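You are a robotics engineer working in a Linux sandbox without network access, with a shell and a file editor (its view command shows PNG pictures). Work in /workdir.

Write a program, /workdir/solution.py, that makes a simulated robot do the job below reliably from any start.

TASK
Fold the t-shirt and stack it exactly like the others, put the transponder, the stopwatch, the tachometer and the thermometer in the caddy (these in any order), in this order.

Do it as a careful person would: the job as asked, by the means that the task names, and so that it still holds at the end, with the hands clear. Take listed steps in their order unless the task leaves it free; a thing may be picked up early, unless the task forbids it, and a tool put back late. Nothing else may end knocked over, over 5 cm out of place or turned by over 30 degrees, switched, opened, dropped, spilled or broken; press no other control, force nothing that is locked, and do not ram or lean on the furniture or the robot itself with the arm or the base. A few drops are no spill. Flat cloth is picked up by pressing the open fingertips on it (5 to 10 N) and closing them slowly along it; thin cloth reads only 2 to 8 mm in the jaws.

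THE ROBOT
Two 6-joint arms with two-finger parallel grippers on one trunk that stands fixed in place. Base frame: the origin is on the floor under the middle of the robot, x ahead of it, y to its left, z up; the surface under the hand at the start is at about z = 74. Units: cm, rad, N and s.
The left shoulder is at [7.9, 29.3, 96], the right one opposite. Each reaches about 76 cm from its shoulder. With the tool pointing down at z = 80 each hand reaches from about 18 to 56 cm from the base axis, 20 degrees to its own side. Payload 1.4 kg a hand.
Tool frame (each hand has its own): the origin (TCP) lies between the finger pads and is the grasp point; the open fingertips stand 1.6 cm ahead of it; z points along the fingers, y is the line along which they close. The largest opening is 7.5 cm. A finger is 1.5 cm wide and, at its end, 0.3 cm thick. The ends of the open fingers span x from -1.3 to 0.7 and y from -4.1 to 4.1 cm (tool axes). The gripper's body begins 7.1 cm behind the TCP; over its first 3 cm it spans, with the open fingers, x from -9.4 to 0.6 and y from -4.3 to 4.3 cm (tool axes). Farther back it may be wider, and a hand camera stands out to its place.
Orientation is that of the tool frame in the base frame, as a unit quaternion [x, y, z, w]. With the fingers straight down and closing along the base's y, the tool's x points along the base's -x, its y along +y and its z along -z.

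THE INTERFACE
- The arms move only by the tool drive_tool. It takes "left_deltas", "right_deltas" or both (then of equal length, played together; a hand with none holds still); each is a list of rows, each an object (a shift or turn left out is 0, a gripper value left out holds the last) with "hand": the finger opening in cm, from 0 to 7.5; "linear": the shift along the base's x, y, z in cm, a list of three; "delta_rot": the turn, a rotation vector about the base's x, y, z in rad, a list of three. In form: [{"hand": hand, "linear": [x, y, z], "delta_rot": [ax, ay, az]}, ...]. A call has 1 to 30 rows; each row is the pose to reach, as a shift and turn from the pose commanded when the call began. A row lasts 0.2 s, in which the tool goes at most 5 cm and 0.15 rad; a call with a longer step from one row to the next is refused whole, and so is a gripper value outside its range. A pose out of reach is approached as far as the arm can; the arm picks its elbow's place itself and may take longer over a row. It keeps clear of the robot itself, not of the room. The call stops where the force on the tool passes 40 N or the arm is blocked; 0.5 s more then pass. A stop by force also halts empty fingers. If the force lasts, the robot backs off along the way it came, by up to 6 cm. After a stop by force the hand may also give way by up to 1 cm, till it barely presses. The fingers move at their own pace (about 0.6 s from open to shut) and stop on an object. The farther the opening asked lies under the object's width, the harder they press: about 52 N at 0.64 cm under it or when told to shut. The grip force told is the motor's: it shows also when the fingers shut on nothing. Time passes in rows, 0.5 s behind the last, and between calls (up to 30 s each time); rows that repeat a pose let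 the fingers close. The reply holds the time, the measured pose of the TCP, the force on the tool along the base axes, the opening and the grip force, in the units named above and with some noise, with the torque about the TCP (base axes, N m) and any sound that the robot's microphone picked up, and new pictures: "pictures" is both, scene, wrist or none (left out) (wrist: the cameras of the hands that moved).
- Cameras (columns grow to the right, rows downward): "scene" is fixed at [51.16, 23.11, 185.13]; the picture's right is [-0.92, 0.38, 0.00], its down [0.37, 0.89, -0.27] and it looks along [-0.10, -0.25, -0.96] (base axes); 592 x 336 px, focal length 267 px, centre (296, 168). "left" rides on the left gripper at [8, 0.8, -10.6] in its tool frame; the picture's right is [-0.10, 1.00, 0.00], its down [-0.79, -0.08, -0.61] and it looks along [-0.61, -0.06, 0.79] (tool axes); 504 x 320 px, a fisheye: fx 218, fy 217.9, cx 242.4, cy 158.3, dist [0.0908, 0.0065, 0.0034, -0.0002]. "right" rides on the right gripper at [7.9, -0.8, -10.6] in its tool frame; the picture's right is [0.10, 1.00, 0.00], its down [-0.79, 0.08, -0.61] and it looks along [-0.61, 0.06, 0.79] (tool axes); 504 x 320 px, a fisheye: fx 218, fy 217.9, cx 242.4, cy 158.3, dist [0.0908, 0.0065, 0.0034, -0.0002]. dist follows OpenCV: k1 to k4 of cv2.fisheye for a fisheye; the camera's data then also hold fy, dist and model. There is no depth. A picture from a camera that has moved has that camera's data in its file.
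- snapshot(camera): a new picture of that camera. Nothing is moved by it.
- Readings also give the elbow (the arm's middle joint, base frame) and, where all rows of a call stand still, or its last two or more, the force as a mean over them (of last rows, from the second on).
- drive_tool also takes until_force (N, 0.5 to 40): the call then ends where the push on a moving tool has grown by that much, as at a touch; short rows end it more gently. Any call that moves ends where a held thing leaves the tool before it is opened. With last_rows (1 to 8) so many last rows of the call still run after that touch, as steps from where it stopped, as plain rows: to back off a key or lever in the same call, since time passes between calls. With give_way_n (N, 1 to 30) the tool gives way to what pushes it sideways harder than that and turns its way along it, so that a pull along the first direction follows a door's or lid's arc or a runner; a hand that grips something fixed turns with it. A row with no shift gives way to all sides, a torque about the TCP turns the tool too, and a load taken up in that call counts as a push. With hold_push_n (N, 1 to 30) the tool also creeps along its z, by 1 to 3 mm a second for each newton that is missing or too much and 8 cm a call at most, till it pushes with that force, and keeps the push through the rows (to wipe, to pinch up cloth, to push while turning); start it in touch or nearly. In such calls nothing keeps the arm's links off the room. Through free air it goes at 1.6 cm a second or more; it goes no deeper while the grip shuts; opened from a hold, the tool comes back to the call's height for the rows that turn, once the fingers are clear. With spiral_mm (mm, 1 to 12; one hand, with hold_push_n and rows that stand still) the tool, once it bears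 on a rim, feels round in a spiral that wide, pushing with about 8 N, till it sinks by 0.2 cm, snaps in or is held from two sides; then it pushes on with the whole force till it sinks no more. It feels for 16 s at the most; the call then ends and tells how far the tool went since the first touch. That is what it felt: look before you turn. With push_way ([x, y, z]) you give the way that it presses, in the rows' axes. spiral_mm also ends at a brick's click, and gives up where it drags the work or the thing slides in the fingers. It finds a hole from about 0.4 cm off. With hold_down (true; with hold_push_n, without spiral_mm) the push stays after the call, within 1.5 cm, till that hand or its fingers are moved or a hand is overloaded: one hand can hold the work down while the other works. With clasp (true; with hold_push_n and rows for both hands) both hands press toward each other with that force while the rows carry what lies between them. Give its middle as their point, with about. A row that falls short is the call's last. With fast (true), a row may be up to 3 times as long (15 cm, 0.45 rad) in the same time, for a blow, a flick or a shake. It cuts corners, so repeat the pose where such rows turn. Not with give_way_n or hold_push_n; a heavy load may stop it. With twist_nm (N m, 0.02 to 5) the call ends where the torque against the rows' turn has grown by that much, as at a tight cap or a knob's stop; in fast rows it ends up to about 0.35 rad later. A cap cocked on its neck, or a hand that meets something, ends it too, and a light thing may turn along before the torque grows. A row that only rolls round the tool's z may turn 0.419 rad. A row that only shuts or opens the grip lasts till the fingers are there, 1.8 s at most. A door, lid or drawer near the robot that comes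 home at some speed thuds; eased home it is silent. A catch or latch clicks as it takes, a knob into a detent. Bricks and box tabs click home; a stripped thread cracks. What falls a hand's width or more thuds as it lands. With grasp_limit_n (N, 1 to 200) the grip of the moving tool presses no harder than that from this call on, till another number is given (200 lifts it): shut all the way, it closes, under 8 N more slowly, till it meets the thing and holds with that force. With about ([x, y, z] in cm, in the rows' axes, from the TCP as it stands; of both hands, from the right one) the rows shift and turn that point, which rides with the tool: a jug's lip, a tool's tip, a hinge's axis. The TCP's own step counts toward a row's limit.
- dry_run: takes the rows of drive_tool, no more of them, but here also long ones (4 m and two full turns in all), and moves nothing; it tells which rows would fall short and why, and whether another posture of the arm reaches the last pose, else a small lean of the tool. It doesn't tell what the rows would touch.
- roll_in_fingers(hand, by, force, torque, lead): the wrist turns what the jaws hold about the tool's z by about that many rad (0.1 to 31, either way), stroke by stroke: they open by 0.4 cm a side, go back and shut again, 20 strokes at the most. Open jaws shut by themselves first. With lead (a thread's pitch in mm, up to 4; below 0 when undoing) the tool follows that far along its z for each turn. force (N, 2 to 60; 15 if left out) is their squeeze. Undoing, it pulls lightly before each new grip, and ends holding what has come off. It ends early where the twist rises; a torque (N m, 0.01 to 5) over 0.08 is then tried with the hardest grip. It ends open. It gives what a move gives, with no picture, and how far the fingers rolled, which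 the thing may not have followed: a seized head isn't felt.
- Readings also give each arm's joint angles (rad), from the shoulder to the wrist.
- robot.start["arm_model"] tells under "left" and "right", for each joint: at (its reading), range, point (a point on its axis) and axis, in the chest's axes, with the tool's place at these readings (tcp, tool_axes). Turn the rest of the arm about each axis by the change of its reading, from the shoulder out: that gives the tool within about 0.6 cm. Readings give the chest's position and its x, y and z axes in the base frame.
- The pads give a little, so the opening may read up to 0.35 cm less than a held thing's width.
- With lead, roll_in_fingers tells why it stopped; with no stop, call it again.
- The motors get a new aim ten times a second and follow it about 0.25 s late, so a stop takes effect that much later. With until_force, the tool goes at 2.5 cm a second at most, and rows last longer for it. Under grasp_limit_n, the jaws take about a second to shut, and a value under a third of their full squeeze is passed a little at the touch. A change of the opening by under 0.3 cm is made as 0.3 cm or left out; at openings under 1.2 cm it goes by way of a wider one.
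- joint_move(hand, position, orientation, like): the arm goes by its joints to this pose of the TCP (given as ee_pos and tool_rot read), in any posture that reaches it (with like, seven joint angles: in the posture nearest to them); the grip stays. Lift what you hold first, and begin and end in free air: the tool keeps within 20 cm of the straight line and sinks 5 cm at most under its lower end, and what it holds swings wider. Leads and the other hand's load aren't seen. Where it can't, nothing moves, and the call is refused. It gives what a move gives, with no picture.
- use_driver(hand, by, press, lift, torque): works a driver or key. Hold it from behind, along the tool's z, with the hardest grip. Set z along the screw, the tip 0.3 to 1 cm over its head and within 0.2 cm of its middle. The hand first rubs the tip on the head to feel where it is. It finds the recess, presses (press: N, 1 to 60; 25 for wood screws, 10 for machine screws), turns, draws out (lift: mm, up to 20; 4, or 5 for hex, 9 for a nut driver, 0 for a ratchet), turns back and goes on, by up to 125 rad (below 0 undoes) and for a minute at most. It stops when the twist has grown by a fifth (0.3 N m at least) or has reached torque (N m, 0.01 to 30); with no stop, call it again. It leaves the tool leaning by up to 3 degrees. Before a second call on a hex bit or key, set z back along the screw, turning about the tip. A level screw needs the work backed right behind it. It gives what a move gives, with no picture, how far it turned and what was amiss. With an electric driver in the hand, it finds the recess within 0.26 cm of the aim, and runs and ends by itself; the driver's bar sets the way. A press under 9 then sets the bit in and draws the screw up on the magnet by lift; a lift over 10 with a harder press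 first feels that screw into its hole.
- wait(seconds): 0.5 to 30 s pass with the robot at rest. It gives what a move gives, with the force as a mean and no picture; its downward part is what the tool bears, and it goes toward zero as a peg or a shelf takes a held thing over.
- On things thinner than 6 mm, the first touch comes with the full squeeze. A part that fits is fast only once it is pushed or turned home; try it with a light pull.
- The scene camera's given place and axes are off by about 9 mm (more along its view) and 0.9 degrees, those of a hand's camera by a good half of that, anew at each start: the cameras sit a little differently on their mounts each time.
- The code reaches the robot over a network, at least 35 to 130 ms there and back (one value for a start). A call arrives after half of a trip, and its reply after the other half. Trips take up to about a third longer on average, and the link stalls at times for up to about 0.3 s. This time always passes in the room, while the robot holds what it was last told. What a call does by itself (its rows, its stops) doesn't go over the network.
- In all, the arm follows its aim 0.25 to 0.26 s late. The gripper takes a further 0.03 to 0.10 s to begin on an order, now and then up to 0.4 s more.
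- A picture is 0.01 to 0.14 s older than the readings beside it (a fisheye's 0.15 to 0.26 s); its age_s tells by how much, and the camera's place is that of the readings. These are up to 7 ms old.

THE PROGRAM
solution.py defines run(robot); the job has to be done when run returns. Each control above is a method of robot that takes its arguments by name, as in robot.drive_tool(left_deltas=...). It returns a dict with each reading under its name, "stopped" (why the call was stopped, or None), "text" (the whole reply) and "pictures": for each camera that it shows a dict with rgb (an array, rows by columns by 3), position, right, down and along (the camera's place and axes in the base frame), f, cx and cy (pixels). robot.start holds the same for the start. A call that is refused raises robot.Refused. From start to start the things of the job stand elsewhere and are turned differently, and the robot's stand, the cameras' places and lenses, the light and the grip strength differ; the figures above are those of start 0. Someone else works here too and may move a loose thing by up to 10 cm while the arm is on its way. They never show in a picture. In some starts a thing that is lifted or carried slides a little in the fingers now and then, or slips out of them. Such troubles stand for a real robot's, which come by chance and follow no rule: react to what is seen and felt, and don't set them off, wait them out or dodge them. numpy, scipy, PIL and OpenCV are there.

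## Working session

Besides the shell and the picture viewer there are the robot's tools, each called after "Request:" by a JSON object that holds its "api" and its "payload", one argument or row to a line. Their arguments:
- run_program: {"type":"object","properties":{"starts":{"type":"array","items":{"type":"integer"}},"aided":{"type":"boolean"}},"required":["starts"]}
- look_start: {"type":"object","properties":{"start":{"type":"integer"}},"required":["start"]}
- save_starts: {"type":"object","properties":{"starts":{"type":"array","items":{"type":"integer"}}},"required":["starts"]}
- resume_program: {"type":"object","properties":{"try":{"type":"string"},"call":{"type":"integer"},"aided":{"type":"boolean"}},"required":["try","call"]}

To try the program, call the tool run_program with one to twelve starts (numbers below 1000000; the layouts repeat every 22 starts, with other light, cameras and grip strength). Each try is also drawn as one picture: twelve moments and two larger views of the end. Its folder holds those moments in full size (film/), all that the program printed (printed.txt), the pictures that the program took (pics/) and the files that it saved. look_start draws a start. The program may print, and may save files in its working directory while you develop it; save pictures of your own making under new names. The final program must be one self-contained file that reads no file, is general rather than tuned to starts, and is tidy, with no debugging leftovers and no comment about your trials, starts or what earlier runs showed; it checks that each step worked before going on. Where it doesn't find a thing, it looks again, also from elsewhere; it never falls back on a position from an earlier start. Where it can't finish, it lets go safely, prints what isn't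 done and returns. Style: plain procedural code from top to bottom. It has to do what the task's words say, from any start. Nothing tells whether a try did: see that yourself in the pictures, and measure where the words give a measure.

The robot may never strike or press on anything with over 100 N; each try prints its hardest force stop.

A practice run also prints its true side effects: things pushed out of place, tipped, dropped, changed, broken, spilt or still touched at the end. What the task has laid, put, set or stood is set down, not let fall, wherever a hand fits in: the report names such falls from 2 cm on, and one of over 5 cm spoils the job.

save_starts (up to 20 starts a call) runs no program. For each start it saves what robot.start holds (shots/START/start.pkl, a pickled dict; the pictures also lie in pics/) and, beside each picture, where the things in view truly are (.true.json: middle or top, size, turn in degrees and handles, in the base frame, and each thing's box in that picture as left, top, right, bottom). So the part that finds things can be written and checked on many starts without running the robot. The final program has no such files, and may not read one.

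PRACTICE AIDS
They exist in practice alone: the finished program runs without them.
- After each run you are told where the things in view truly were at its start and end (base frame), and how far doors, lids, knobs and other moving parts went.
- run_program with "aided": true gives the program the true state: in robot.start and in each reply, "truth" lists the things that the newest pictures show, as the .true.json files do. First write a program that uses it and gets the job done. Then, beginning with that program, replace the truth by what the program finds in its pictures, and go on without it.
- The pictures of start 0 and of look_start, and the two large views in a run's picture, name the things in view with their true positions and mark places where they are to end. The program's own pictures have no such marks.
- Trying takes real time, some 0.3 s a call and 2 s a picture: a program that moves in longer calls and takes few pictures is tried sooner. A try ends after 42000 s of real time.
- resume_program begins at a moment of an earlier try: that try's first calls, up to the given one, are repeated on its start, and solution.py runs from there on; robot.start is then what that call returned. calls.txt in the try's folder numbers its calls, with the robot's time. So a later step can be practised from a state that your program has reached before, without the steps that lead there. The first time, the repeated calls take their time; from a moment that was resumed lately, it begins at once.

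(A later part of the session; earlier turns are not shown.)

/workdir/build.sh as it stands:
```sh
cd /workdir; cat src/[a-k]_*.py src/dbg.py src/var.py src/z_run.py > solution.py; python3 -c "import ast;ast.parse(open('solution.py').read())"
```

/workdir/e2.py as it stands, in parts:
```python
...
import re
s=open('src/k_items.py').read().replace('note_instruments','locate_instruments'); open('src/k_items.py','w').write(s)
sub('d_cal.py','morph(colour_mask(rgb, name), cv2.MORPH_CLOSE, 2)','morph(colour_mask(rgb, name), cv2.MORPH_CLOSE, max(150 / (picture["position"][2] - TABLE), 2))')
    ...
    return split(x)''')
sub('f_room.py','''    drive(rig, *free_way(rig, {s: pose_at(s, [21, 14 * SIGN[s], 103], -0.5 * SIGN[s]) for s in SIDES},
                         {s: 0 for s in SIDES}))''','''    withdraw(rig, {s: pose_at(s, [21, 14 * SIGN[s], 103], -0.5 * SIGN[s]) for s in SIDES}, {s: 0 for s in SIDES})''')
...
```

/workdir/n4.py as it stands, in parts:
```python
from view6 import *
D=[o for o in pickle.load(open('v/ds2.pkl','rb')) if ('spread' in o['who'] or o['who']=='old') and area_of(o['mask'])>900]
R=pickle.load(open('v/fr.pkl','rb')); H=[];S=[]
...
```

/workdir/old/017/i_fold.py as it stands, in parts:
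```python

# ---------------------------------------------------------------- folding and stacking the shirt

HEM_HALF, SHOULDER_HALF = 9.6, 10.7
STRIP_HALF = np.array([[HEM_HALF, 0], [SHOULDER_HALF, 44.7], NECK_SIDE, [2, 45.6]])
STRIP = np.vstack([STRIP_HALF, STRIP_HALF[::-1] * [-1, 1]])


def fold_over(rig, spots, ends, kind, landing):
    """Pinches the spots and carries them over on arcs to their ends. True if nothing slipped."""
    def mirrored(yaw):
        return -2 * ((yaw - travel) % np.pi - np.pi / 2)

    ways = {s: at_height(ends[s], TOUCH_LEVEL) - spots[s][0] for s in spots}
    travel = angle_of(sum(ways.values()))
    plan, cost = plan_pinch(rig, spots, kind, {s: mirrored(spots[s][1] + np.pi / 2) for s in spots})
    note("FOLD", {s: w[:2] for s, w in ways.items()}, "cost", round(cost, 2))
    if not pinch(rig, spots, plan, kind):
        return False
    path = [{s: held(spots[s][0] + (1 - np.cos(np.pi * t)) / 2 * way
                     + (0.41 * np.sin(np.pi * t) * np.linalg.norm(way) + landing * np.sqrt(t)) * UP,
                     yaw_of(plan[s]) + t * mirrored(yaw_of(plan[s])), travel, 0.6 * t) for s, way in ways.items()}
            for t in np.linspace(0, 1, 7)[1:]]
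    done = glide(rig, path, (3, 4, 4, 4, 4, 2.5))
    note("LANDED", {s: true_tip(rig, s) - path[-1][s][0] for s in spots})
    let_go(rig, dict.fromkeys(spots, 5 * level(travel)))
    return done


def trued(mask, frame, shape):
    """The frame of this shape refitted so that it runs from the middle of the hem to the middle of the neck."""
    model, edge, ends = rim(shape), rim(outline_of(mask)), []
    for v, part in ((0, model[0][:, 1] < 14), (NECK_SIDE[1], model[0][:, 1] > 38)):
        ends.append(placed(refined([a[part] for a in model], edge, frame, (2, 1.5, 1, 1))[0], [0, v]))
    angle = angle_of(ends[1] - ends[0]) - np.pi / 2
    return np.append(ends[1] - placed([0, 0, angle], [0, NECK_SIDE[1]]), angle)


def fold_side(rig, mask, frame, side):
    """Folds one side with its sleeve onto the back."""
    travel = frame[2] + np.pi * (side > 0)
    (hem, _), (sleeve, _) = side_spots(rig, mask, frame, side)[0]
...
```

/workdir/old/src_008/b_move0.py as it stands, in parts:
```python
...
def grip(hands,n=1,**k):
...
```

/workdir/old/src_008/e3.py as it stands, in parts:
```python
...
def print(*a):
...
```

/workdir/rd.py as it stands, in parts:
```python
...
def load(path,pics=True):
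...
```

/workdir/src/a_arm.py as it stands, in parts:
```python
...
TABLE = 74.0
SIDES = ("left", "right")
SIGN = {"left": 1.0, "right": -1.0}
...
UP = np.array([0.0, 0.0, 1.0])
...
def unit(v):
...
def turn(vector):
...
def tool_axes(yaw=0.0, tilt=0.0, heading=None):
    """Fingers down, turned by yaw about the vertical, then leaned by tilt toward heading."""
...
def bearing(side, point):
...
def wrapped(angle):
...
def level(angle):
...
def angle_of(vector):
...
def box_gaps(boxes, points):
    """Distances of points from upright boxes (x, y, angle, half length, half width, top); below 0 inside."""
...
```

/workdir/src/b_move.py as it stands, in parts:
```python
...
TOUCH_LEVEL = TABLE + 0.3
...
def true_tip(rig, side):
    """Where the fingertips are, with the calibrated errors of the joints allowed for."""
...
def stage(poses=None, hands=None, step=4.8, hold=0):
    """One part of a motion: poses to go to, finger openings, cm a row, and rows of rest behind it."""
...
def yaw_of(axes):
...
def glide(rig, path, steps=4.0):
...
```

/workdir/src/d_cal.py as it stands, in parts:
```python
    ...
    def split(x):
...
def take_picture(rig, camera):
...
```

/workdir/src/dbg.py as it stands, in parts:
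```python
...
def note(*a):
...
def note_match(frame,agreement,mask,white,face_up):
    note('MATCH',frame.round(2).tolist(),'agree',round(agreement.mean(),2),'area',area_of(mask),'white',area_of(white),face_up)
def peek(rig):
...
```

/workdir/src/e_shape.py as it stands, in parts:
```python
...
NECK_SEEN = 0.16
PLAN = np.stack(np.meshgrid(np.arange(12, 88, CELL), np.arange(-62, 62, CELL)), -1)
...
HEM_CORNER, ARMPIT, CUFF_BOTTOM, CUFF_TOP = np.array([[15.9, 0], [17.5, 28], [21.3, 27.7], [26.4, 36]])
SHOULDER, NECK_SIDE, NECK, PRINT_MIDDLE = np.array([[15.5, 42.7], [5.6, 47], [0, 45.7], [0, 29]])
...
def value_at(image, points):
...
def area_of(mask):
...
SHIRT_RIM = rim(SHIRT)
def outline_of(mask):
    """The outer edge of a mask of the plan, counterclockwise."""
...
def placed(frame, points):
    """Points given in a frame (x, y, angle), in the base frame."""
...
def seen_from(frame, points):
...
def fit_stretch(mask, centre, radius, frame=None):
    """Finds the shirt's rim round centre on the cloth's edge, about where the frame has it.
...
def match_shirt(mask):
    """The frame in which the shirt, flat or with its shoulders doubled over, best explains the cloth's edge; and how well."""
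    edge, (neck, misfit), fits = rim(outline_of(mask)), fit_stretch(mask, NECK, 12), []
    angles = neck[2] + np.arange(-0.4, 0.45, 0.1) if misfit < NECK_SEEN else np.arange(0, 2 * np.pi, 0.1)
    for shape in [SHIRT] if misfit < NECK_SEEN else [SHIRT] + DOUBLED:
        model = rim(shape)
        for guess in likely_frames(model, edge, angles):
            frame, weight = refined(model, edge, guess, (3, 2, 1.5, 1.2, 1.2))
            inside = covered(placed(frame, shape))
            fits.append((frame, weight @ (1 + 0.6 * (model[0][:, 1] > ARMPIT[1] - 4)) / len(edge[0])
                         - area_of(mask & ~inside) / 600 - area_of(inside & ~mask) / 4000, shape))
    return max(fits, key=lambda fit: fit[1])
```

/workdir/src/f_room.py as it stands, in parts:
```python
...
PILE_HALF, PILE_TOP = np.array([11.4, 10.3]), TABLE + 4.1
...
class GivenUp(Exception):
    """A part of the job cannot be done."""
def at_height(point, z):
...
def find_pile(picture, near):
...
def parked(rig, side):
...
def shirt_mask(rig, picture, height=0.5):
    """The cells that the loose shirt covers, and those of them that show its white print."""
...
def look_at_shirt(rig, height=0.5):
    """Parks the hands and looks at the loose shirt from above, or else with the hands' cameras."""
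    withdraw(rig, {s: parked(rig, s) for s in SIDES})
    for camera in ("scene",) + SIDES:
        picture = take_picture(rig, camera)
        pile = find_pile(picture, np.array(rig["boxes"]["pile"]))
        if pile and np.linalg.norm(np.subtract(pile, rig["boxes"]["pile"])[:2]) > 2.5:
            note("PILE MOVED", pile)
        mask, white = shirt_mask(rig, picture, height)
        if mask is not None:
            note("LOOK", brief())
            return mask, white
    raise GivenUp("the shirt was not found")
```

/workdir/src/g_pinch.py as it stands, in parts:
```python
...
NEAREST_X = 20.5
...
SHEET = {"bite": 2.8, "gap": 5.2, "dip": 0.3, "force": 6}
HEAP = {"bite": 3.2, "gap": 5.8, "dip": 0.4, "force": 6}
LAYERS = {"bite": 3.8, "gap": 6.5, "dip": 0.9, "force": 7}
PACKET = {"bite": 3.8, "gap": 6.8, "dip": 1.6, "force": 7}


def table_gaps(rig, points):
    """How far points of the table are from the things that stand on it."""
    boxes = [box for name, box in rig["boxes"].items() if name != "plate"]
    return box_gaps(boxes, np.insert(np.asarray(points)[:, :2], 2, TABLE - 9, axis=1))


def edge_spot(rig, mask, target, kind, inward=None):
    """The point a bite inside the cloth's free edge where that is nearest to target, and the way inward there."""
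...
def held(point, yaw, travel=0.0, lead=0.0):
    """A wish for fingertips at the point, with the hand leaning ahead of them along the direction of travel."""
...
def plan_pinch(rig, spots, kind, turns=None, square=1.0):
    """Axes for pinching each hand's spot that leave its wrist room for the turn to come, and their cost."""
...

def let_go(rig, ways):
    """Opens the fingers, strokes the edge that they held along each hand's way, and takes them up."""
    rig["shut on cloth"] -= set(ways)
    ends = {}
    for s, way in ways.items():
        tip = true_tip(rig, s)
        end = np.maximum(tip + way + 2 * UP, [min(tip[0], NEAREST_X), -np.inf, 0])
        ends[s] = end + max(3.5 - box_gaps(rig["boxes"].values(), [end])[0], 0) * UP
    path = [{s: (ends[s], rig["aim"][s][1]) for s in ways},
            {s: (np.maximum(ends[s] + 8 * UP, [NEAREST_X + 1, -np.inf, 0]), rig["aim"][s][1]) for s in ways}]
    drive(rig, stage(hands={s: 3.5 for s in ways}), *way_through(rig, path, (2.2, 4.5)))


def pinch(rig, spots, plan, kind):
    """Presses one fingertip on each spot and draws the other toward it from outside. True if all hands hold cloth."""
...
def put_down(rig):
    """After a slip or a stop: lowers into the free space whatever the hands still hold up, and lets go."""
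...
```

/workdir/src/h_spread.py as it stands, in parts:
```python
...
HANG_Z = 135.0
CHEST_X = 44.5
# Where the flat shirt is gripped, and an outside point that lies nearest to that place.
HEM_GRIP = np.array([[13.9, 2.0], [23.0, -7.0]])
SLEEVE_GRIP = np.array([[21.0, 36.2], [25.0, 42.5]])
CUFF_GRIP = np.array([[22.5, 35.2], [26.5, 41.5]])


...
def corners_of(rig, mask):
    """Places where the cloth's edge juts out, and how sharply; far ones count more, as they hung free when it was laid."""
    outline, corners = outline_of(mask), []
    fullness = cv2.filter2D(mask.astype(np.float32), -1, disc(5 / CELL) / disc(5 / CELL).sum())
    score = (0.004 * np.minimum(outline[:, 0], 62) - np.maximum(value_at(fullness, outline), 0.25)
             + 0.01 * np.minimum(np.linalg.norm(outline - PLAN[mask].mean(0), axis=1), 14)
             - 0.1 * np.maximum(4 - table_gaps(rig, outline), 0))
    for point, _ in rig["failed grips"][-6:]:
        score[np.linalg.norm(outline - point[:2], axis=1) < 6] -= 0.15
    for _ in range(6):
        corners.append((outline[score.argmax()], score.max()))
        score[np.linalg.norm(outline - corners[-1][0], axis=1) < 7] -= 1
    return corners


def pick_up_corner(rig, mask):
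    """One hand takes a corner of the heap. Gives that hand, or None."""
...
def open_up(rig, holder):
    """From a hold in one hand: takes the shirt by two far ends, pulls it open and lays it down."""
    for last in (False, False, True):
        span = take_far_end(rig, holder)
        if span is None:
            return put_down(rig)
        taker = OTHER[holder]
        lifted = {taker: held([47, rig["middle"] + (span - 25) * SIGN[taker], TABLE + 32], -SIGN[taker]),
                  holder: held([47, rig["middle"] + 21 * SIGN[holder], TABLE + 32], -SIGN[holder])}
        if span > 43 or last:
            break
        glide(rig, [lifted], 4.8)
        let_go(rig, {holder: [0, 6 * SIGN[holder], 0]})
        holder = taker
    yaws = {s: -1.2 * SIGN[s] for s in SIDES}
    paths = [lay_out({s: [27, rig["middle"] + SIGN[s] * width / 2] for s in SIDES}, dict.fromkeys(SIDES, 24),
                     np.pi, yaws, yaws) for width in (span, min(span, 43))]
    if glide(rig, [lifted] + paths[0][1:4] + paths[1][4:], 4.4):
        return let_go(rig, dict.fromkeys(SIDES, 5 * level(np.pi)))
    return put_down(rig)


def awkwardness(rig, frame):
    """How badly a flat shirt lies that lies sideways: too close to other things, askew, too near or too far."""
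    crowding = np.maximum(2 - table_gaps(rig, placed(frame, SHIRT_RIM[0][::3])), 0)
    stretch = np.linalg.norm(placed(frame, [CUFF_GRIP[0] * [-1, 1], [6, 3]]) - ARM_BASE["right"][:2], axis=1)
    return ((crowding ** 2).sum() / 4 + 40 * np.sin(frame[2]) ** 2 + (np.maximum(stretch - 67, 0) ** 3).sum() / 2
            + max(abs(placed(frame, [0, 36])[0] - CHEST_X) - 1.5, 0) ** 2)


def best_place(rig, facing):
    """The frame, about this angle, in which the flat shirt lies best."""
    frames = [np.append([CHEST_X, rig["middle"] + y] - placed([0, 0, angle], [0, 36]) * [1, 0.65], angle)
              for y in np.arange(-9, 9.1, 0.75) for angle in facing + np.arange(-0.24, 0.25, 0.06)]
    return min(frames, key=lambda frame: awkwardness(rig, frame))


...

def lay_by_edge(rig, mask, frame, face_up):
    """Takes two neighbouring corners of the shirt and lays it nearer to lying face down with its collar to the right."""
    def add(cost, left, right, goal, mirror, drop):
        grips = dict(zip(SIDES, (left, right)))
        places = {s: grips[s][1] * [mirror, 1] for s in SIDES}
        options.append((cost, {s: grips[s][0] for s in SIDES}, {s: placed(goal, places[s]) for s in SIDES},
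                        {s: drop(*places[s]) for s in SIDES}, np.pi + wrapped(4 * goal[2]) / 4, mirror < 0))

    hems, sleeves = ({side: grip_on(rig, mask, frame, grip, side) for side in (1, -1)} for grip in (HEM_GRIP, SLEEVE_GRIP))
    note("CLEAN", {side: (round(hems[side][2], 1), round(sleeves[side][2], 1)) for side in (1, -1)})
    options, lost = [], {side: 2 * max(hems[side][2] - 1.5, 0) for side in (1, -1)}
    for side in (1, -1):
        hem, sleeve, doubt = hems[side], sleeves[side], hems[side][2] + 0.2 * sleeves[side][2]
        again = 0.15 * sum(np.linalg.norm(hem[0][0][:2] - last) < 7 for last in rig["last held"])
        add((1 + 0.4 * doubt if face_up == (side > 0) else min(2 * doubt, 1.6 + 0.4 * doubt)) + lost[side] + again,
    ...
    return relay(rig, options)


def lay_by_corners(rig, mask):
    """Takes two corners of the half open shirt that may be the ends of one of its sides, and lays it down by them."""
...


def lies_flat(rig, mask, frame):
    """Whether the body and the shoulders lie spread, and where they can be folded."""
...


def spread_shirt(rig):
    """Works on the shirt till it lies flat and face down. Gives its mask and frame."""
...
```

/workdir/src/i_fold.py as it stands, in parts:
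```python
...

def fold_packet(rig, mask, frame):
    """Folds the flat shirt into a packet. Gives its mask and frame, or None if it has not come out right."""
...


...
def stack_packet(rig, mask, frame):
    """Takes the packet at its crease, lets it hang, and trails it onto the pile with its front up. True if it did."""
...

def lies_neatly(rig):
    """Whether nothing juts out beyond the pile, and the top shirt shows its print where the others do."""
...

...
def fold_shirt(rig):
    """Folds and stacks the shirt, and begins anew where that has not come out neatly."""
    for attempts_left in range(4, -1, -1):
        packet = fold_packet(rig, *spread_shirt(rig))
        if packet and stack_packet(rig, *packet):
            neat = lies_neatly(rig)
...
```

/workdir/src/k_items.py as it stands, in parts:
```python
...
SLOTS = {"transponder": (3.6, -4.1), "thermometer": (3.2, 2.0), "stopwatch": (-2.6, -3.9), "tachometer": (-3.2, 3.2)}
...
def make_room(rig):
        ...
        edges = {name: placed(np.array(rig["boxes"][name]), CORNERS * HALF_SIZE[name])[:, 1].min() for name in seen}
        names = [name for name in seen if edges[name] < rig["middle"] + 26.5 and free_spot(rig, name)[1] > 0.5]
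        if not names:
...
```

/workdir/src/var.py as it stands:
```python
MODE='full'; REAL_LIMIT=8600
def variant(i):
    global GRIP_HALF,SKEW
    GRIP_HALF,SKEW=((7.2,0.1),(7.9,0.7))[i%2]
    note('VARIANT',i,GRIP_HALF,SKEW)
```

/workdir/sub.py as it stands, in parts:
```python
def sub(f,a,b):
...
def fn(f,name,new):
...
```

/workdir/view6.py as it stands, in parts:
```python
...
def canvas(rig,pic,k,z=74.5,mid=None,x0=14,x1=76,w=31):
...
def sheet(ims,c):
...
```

View /workdir/v/s.png

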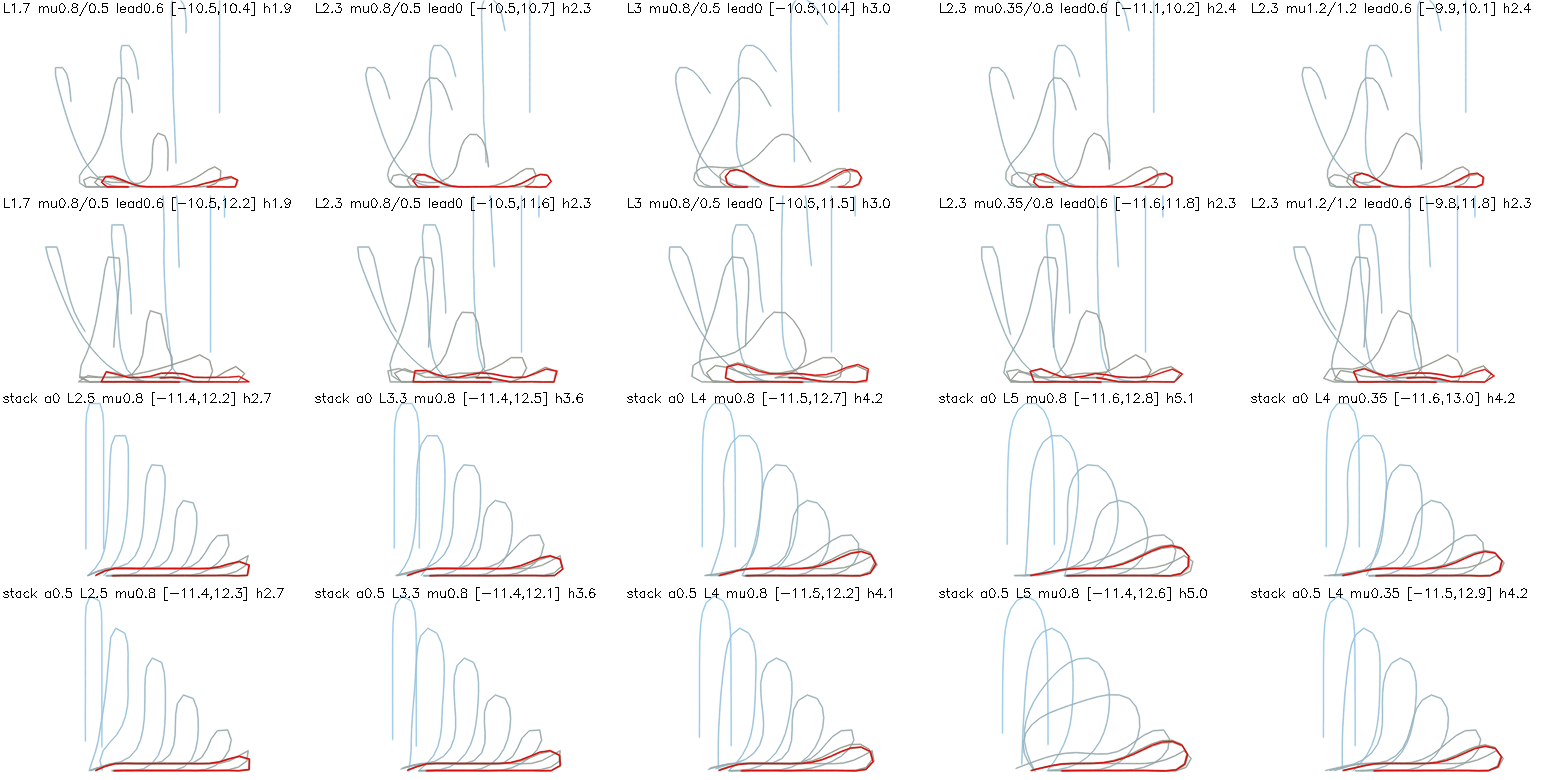

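```bash
cd /workdir; export OMP_NUM_THREADS=1; python3 - <<'E'
from sub import *
sub('e_shape.py',' / 4000, shape))',' / 4000))')
sub('h_spread.py','''CHEST_X = 44.5
# Where the flat shirt is gripped, and an outside point that lies nearest to that place.
HEM_GRIP = np.array([[13.9, 2.0], [23.0, -7.0]])
SLEEVE_GRIP = np.array([[21.0, 36.2], [25.0, 42.5]])
CUFF_GRIP = np.array([[22.5, 35.2], [26.5, 41.5]])
''','''CHEST_X = 43.0
# Where the flat shirt is gripped, an outside point that lies nearest to that place, and the middle of the rim that shows it.
GRIPS = {"hem corner": [(13.9, 2.0), (21.0, -5.0), HEM_CORNER], "hem fold": [(9.8, 2.8), (9.8, -1.0), HEM_CORNER],
         "sleeve": [(21.0, 36.2), (25.0, 42.5), CUFF_TOP], "shoulder": [(17.0, 38.8), (19.5, 43.0), (3, 45)],
         "shoulder fold": [(11.2, 41.6), (12.9, 45.5), (3, 45)]}
''')
fn('h_spread.py','lay_out','''
def trailing(drop):
    """How a hand trails so much hanging cloth onto the table: rows of way still to go, height, lean ahead and pace."""
    top = min(drop + 15, 53)
    return np.array([(drop + 13, top, 0, 3), (drop + 10, top - 4, 0, 3.5), (drop + 4.5, drop + 1, 0, 4.4),
                     (drop / 2 + 0.5, drop / 2, 0.2, 4.4), (5, 5.5, 0.45, 4), (0, 2.2, 0.6, 2)])


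def doubling(width):
    """Likewise for a shirt held by a fold line: its low side is trailed backward, and this width is laid over that."""
    turning = 1.7 * width - 9.6
    return np.array([(turning - 31, width + 20, 0, 2.5), (turning - 27, width + 16, 0, 2), (turning - 12, width + 2.5, 0, 3.3),
                     (turning - 2, width - 0.8, 0, 3), (turning, width - 1.5, 0, 0.8), (width - 4, width - 3, 0.1, 3),
                     (8, 5, 0.3, 3.3), (0, 2.5, 0.4, 1.8)])


def lay_out(ends, profiles, travel, yaws, final_yaws):
    """The path on which the hands follow their profiles, till the fingertips are at their ends."""
    path = [{} for _ in profiles["left"]]
    for s in SIDES:
        for i, (back, height, lead, _) in enumerate(profiles[s]):
            point = at_height(ends[s], TABLE + height) - back * level(travel)
            point[0] = np.clip(point[0], NEAREST_X, 73.5 - 1.5 * i)
            path[i][s] = held(point, yaws[s] if height > 6 else final_yaws[s], travel, lead)
    return path
''')
sub('h_spread.py','dict.fromkeys(SIDES, 24),','dict.fromkeys(SIDES, trailing(24)),')
fn('h_spread.py','awkwardness','''
def awkwardness(rig, frame):
    """How badly a flat shirt lies with its collar to the left: askew, too near or far, or with no room to be gripped."""
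    fingers = placed(frame, [(-9.8, -2.4), (9.8, -2.4), (-13.2, 46.4), (13.2, 46.4), (17.6, -1.7)])
    crowding = np.append(np.maximum(2 - table_gaps(rig, placed(frame, SHIRT_RIM[0][::4])), 0) / 2,
                         np.maximum(3.2 - table_gaps(rig, fingers), 0))
    return (crowding ** 2).sum() + 40 * frame[2] ** 2 + 0.1 * (placed(frame, [0, 36])[0] - CHEST_X) ** 2
''')
fn('h_spread.py','best_place','''
def best_place(rig):
    """The frame in which the flat shirt lies best."""
    frames = [np.append([CHEST_X + x, rig["middle"] + y] - placed([0, 0, angle], [0, 36]) * [1, 0.62], angle)
              for x in (0, 2, 4) for y in sorted(np.arange(-6, 6.1, 0.5), key=abs) for angle in 0.06 * np.arange(-4, 5)]
    return min(frames, key=lambda frame: awkwardness(rig, frame))
''')
fn('h_spread.py','relay','''
def choose_lay(rig, lays):
    """The lay that costs least, the arms' strain included, with its twist and the axes for its pinch; or None."""
    best = {"cost": 9}
    for lay in sorted(lays, key=lambda lay: lay["cost"])[:8]:
        spots, ends = lay["spots"], lay["ends"]
        twist = wrapped(angle_of(ends["left"] - ends["right"]) - angle_of(spots["left"][0] - spots["right"][0]))
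        crossing = sum(max(-SIGN[s] * bearing(s, spots[s][0]) - 1.15, 0) for s in SIDES)
        cost = lay["cost"] + 0.1 * twist ** 2 + 20 * max(abs(twist) - 2.1, 0) + 4 * crossing
        if cost < best["cost"]:
            plan, strain = plan_pinch(rig, spots, SHEET, dict.fromkeys(SIDES, twist))
            note("OPTION", lay["name"], lay["over"], round(cost, 2), "twist", round(twist, 2), "travel", round(lay["travel"], 2), "plan", round(strain, 2))
            if strain < 3.5 and cost + 0.6 * strain < best["cost"]:
                best = dict(lay, cost=cost + 0.6 * strain, twist=twist, plan=plan)
    return best if "plan" in best else None


def lay_anew(rig, lay):
    """Takes the shirt at the lay's two spots, hangs it up and lays it down. True if it was held to the end."""
    spots, plan, twist, travel = lay["spots"], lay["plan"], lay["twist"], lay["travel"]
    note("RELAY", lay["name"], lay["ends"], round(travel, 1), lay["over"])
    if not pinch(rig, spots, plan, SHEET):
        return False
    folds = lay["name"] == "fold"
    skew = {s: 0 if folds else (yaw_of(plan[s]) + twist - travel) % np.pi - np.pi / 2 for s in SIDES}
    yaws = {s: yaw_of(plan[s]) + twist - skew[s] for s in SIDES}
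    path = lay_out(lay["ends"], lay["profiles"], travel, yaws, {s: yaws[s] + skew[s] * (1 - 2 * lay["over"]) for s in SIDES})
    start, top = (np.mean([points[s][0] for s in SIDES], 0) for points in (spots, path[0]))
    lift = []
    for share, height in ((0.02, 0.15), (0.3, 0.5), (0.75, 0.95)):
        arms = {s: (1 - height) * turn(share * twist * UP) @ (spots[s][0] - start)
                + height * turn((share - 1) * twist * UP) @ (path[0][s][0] - top) for s in SIDES}
        lift.append({s: held(start + [share, share, height] * (top - start) + arms[s],
                             yaw_of(plan[s]) + share * (twist - skew[s])) for s in SIDES})
    if not glide(rig, lift + path, (4, 4.8, 4.8, *lay["profiles"]["left"][:, 3])):
        put_down(rig)
        return False
    note("LANDED", {s: true_tip(rig, s) - path[-1][s][0] for s in spots}, folds and peek(rig))
    line = at_height(unit(lay["ends"]["left"] - lay["ends"]["right"]), 0)
    let_go(rig, {s: 3 * SIGN[s] * line if folds else 5.5 * level(travel) for s in SIDES})
    return True
''')
fn('h_spread.py','grip_on','''
def grip_on(rig, mask, frame, name, side):
    """A grip on one side of the shirt: its spot, its place on the flat shirt, and the doubt that the cloth lies cleanly."""
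    place, target, centre = np.array(GRIPS[name]) * [side, 1]
    local, misfit = fit_stretch(mask, centre, 10.5, frame)
    local = local if misfit < 0.24 else frame
    spot = edge_spot(rig, mask, placed(local, target), SHEET)
    off = seen_from(local, spot[0]) - place
    return {"spot": spot, "place": place + np.clip(off, -5, 5), "frame": local,
            "doubt": min(10 * max(misfit - 0.14, 0) + 0.3 * max(np.linalg.norm(off) - 1.5, 0), 4)}


def lay_by(name, cost, grips, goal, mirror, travel, profile):
    """A lay that brings the left and the right hand's grips, pulled taut, to their places in the goal frame."""
    places = [grip["place"] * [mirror, 1] for grip in grips]
    ends, apart = placed(goal, places), np.linalg.norm(grips[0]["spot"][0] - grips[1]["spot"][0])
    length = np.linalg.norm(ends[0] - ends[1])
    span = max(np.clip(apart + 3, length - 3.7, length + 0.3), apart)
    return {"name": name, "cost": cost, "travel": travel, "over": mirror < 0,
            "spots": {s: grip["spot"] for s, grip in zip(SIDES, grips)},
            "ends": {s: ends.mean(0) + SIGN[s] * span / 2 * unit(ends[0] - ends[1]) for s in SIDES},
            "profiles": {s: profile(abs(u), v) for s, (u, v) in zip(SIDES, places)}}


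def shortfall(a, b):
    """How much nearer two grips lie to each other than on the flat shirt, beyond what a wrinkle explains."""
    return max(np.linalg.norm(a["place"] - b["place"]) - np.linalg.norm(a["spot"][0] - b["spot"][0]) - 3, 0)
''')
fn('h_spread.py','lay_by_edge','''
def lays_by_shape(rig, mask, frame, face_up, done):
    """The ways to lay a shirt whose shape is known; each costs about the number of lays that it leaves to do."""
    grips = {(name, side): grip_on(rig, mask, frame, name, side) for name in GRIPS for side in (1, -1)}
    sideways, lengthways, lays = rig["place"], np.array([66, rig["middle"] + 2, np.pi / 2]), []
    neck_doubt = min(grips["shoulder fold", side]["doubt"] for side in (1, -1))
    for side in (1, -1):
        ends = [grips["shoulder fold", side], grips["hem fold", side]]
        if face_up and value_at(mask, placed(ends[0]["frame"], [15 * side, 37])):
            astray = abs(side * ends[0]["place"][0] - GRIPS["shoulder fold"][0][0]) + abs(side * ends[1]["place"][0] - GRIPS["hem fold"][0][0])
            cost = (0.6 + 1.5 * (ends[0]["doubt"] + ends[1]["doubt"]) + 0.4 * shortfall(*ends) + max(astray - 0.8, 0)
                    + 0.3 * (grips["hem corner", -side]["doubt"] + grips["shoulder fold", -side]["doubt"])
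                    + 0.1 * grips["sleeve", side]["doubt"] + BIAS * side)
            lays.append(lay_by("fold", cost, ends, sideways, 1, sideways[2] + np.pi * (side < 0), lambda u, v: doubling(2 * u)))
        ends = [grips["shoulder" if grips["shoulder", side]["doubt"] < 1 else "sleeve", side], grips["hem corner", side]]
        cost = (3 - (face_up == (side < 0)) + 0.1 * ends[0]["doubt"] + 0.5 * ends[1]["doubt"] ** 2 + 0.1 * shortfall(*ends)
                + (side < 0) * (0.5 * done[-3:].count(("side", False)) + face_up * min(neck_doubt, 1.3)))
        lays.append(lay_by("side", cost, ends, sideways, -side, sideways[2] + np.pi, lambda u, v: trailing(16.5 + u)))
        for name, extra, weight in (("shoulder fold", 0, 0.9), ("sleeve", 1.3, 0.2)):
            ends = [grips[name, side], grips[name, -side]]
            cost = 3.8 - (face_up == (side > 0)) + extra + weight * (ends[0]["doubt"] + ends[1]["doubt"])
            cost += sum(last[0] == "top" for last in done[-2:])
            lays.append(lay_by("top", cost, ends, lengthways, side, np.pi, lambda u, v: trailing(v)))
    note("CLEAN", {name: [round(grips[name, side]["doubt"], 1) for side in (1, -1)] for name in GRIPS})
    return lays
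''')
fn('h_spread.py','lay_by_corners','''
def lays_by_corners(rig, mask):
    """The ways to lay the half open shirt by two corners that may be the ends of one of its sides."""
    lays = []
    for (a, sharp_a), (b, sharp_b) in itertools.combinations(corners_of(rig, mask), 2):
        spots = dict(zip(SIDES, (edge_spot(rig, mask, point, SHEET) for point in sorted((a, b), key=lambda p: -p[1]))))
        span = np.linalg.norm(spots["left"][0] - spots["right"][0])
        if 24 < span < 42:
            lays.append({"name": "guess", "cost": -1 - 10 * (sharp_a + sharp_b) + 0.08 * abs(span - 34), "spots": spots,
                         "ends": {s: np.array([26, rig["middle"] + SIGN[s] * span / 2]) for s in SIDES},
                         "profiles": dict.fromkeys(SIDES, trailing(34)), "travel": np.pi, "over": False})
    return lays
''')
fn('h_spread.py','lies_flat',''); fn('h_spread.py','spread_shirt','')
s=open('src/i_fold.py').read(); tail=s[s.index('def lies_neatly'):]
open('src/i_fold.py','w').write('''# ---------------------------------------------------------------- folding and stacking the shirt

BANDS = np.arange(5, 42, 6)
CREASE = 23.0
PILE_EDGES = np.array([12.2, 10.75])


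def edges_of(mask, frame):
    """Where the cloth ends to the near and to the far side of the frame's middle line, from the hem to the shoulders."""
    u, v = seen_from(frame, outline_of(mask)).T
    return np.array([[side * np.max(side * u[np.abs(v - band) < 2], initial=0) for band in BANDS] for side in (-1, 1)])


def read_strip(rig, mask, white):
    """The frame of the shirt with its sides folded under, and whether it lies straight, whole and of the right width."""
    local, misfit = fit_stretch(mask, NECK, 8, rig["place"])
    slope, foot = np.polyfit(BANDS, edges_of(mask, rig["place"]).mean(0), 1)
    frame = np.append(placed(rig["place"], [foot, 0]), rig["place"][2] - np.arctan(slope))
    off = seen_from(frame, placed(local, NECK)) - NECK
    frame[:2] = placed(frame, [0, off[1]])
    (u, v), halves = seen_from(frame, outline_of(mask)).T, np.abs(edges_of(mask, frame))
    note("STRIP", halves[0], halves[1], "neck", round(misfit, 2), off, "v", np.percentile(v, [0, 8, 100]), "umax", round(np.abs(u).max(), 1), "white", area_of(white), "axis", round(foot, 1), round(slope, 3))
    return frame, (misfit < 0.26 and abs(off[0]) < 2.3 and np.abs(u).max() < 13 and halves.min() > 7 and np.percentile(v, 8) < 3.5
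                   and 9.2 < halves[:, 3:].mean() < 12 and area_of(white) > 25)


def fold_sides(rig):
    """Spreads the shirt, and lays it face up with its sides folded under. Gives the mask and the frame of that strip."""
    done, folded = [("open", False)], False
    for _ in range(24):
        mask, white = look_at_shirt(rig, 1.2 if folded else 0.5)
        frame, score = read_strip(rig, mask, white) if folded else match_shirt(mask)
        if folded and score:
            return mask, frame
        area, face_up = area_of(mask), area_of(white & (np.linalg.norm(PLAN - placed(frame, PRINT_MIDDLE), axis=2) < 9)) > 8
        note_match(frame, score, mask, white, face_up)
        lay = None
        if folded or area > 1280 or area > 1080 and score > 0.5 or area > 650 and fit_stretch(mask, NECK, 12)[1] < NECK_SEEN:
            lay = choose_lay(rig, lays_by_shape(rig, mask, frame, face_up, done))
        if not lay and area > 650 and done[-1][0] != "guess":
            lay = choose_lay(rig, lays_by_corners(rig, mask))
        done.append((lay["name"], lay["over"]) if lay else done[0])
        folded = lay and lay_anew(rig, lay) and lay["name"] == "fold"
        if not lay and (holder := pick_up_corner(rig, mask)):
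            open_up(rig, holder)
    raise GivenUp("the shirt could not be spread and folded")


def stack_strip(rig, mask, frame):
    """Lifts the strip at its middle, so that it hangs in two, and trails it onto the pile, collar up. True if it did."""
    pile, edges = np.array(rig["boxes"]["pile"]), dict(zip(SIDES, edges_of(mask, frame)[:, 3]))
    inward = {"left": frame[2], "right": frame[2] + np.pi}
    spots = {s: (at_height(placed(frame, [edges[s] + SIGN[s] * LAYERS["bite"], CREASE]), TOUCH_LEVEL), inward[s]) for s in SIDES}
    twist = wrapped(pile[2] - np.pi / 2 - frame[2])
    plan, cost = plan_pinch(rig, spots, LAYERS, {s: twist - bearing(s, pile) + bearing(s, spots[s][0]) for s in SIDES}, 2)
    note("STACK cost", round(cost, 2))
    if not pinch(rig, spots, plan, LAYERS):
        return False
    across = {s: seen_from(frame, true_tip(rig, s))[0] - 0.3 * SIGN[s] for s in SIDES}
    yaws = {s: yaw_of(plan[s]) + (frame[2] - yaw_of(plan[s])) % np.pi - np.pi / 2 for s in SIDES}

    def both(middle, z, share, lean=0.5):
        return {s: (at_height(placed([*middle, frame[2] + share * twist], [across[s], 0]), z),
                    tool_axes(yaws[s] + share * twist, lean, inward[s] + share * twist)) for s in SIDES}

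    above, beside = placed(frame, [0, CREASE]), placed(pile, [10, 14])
    carry = [both(above, TABLE + 8, 0, 0), both(above, TABLE + 27, 0, 0.1), both(above, PILE_TOP + 28, 0.3, 0.2),
             both((above + beside) / 2, PILE_TOP + 30, 0.65, 0.3), both(beside, PILE_TOP + 30, 0.95)]
    lay = [both(np.maximum(placed(pile, [x, 0]), [18.8, -np.inf]), PILE_TOP + height, 1)
           for x, height in ((11.8, 28), (12, 24), (5, 20.5), (-4.5, 10), (-9.3, 5.5), (-11.2, 3))]
    if not (glide(rig, carry + lay[:1], (2.5, 3.5, 3, 3.5, 3.5, 2.5)) and peek(rig) and glide(rig, lay[1:], (1.5, 2, 2.5, 2, 1.2))):
        put_down(rig)
        return False
    note("LANDED", {s: true_tip(rig, s) - lay[-1][s][0] for s in spots}, across, peek(rig))
    let_go(rig, {s: 4.5 * SIGN[s] * level(pile[2] + np.pi / 2) for s in SIDES}, 2.4)
    return True


'''+tail)
sub('i_fold.py','''    for attempts_left in range(4, -1, -1):
        packet = fold_packet(rig, *spread_shirt(rig))
        if packet and stack_packet(rig, *packet):''','''    rig["place"] = best_place(rig)
    note("PLACE", rig["place"].round(2).tolist(), round(awkwardness(rig, rig["place"]), 1))
    for attempts_left in range(4, -1, -1):
        if stack_strip(rig, *fold_sides(rig)):''')
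sub('g_pinch.py','''LAYERS = {"bite": 3.8, "gap": 6.5, "dip": 0.9, "force": 7}
PACKET = {"bite": 3.8, "gap": 6.8, "dip": 1.6, "force": 7}''','''LAYERS = {"bite": 2.8, "gap": 5.4, "dip": 0.6, "force": 6}''')
sub('g_pinch.py','def let_go(rig, ways):','def let_go(rig, ways, gap=3.5):')
sub('g_pinch.py','stage(hands={s: 3.5 for s in ways})','stage(hands=dict.fromkeys(ways, gap))')
sub('g_pinch.py','''def table_gaps(rig, points):
    """How far points of the table are from the things that stand on it."""
    boxes = [box for name, box in rig["boxes"].items() if name != "plate"]
    return box_gaps(boxes,''','''def things_on_table(rig):
    return [box for name, box in rig["boxes"].items() if name != "plate"]


def table_gaps(rig, points):
    """How far points of the table are from the things that stand on it."""
    return box_gaps(things_on_table(rig),''')
sub('g_pinch.py','box_gaps(rig["boxes"].values(), [end])','box_gaps(things_on_table(rig), [end])')
sub('f_room.py','''        picture = take_picture(rig, camera)
        pile = find_pile(picture, np.array(rig["boxes"]["pile"]))
        if pile and np.linalg.norm(np.subtract(pile, rig["boxes"]["pile"])[:2]) > 2.5:
            note("PILE MOVED", pile)
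        mask, white = shirt_mask(rig, picture, height)''','''        mask, white = shirt_mask(rig, take_picture(rig, camera), height)''')
sub('dbg.py','round(agreement.mean(),2)','round(float(agreement),2)')
sub('k_items.py','+ 26.5 and','+ 28 and')
open('src/var.py','w').write('''MODE='full'; REAL_LIMIT=8000
def variant(i):
    global BIAS
    BIAS=(0.15,-0.15)[i%2]; LAYERS['bite']=(2.4,3.2)[i//2%2]
    note('VARIANT',i,BIAS,LAYERS)
''')
E
sh build.sh; cat > n5.py <<'E'
# decisions of the policy on logged looks
from view6 import *
D=[o for o in pickle.load(open('v/ds2.pkl','rb')) if 'fold_packet' not in o['who'] and re.match(sys.argv[1],o['tag'])]
ims=[]; places={}; import time; T=[]
for o in D:
    rig=dict(o['rig']); rig['failed grips']=[]; rig['boxes']={k:v for k,v in rig['boxes'].items() if k not in SLOTS}; rig['aim']={s:parked(rig,s) for s in SIDES}
    key=o['tag'].split('#')[0]; rig['place']=places[key]=places[key] if key in places else best_place(rig); t0=time.time()
    mask,white=o['mask'],o['white']; frame,score=match_shirt(mask); area=area_of(mask); up=area_of(white&(np.linalg.norm(PLAN-placed(frame,PRINT_MIDDLE),axis=2)<9))>8; lay=None
    if area>1280 or area>1080 and score>.5 or area>650 and fit_stretch(mask,NECK,12)[1]<NECK_SEEN: lay=choose_lay(rig,lays_by_shape(rig,mask,frame,up,[]))
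    if not lay and area>650: lay=choose_lay(rig,lays_by_corners(rig,mask))
    im,to=canvas(rig,o['pic'],2.3); T.append(time.time()-t0)
    for s,(p,a) in lay['spots'].items() if lay else []:
        c=(0,255,0) if s=='left' else (255,0,0); cv2.circle(im,to(p),3,c,-1); cv2.line(im,to(p),to(p-4.8*level(a)),c)
    cv2.putText(im,o['tag'],(3,10),0,0.35,(0,0,0)); cv2.putText(im,f"{lay['name']}{'*'*int(lay['over'])} {lay['cost']:.1f}" if lay else 'open',(30,139),0,0.42,(0,0,200)); ims.append(im)
sheet(ims,12); print(np.mean(T),max(T))
E
python3 n5.py '18'
```

```text
0.686432522535324 1.9006519317626953
```

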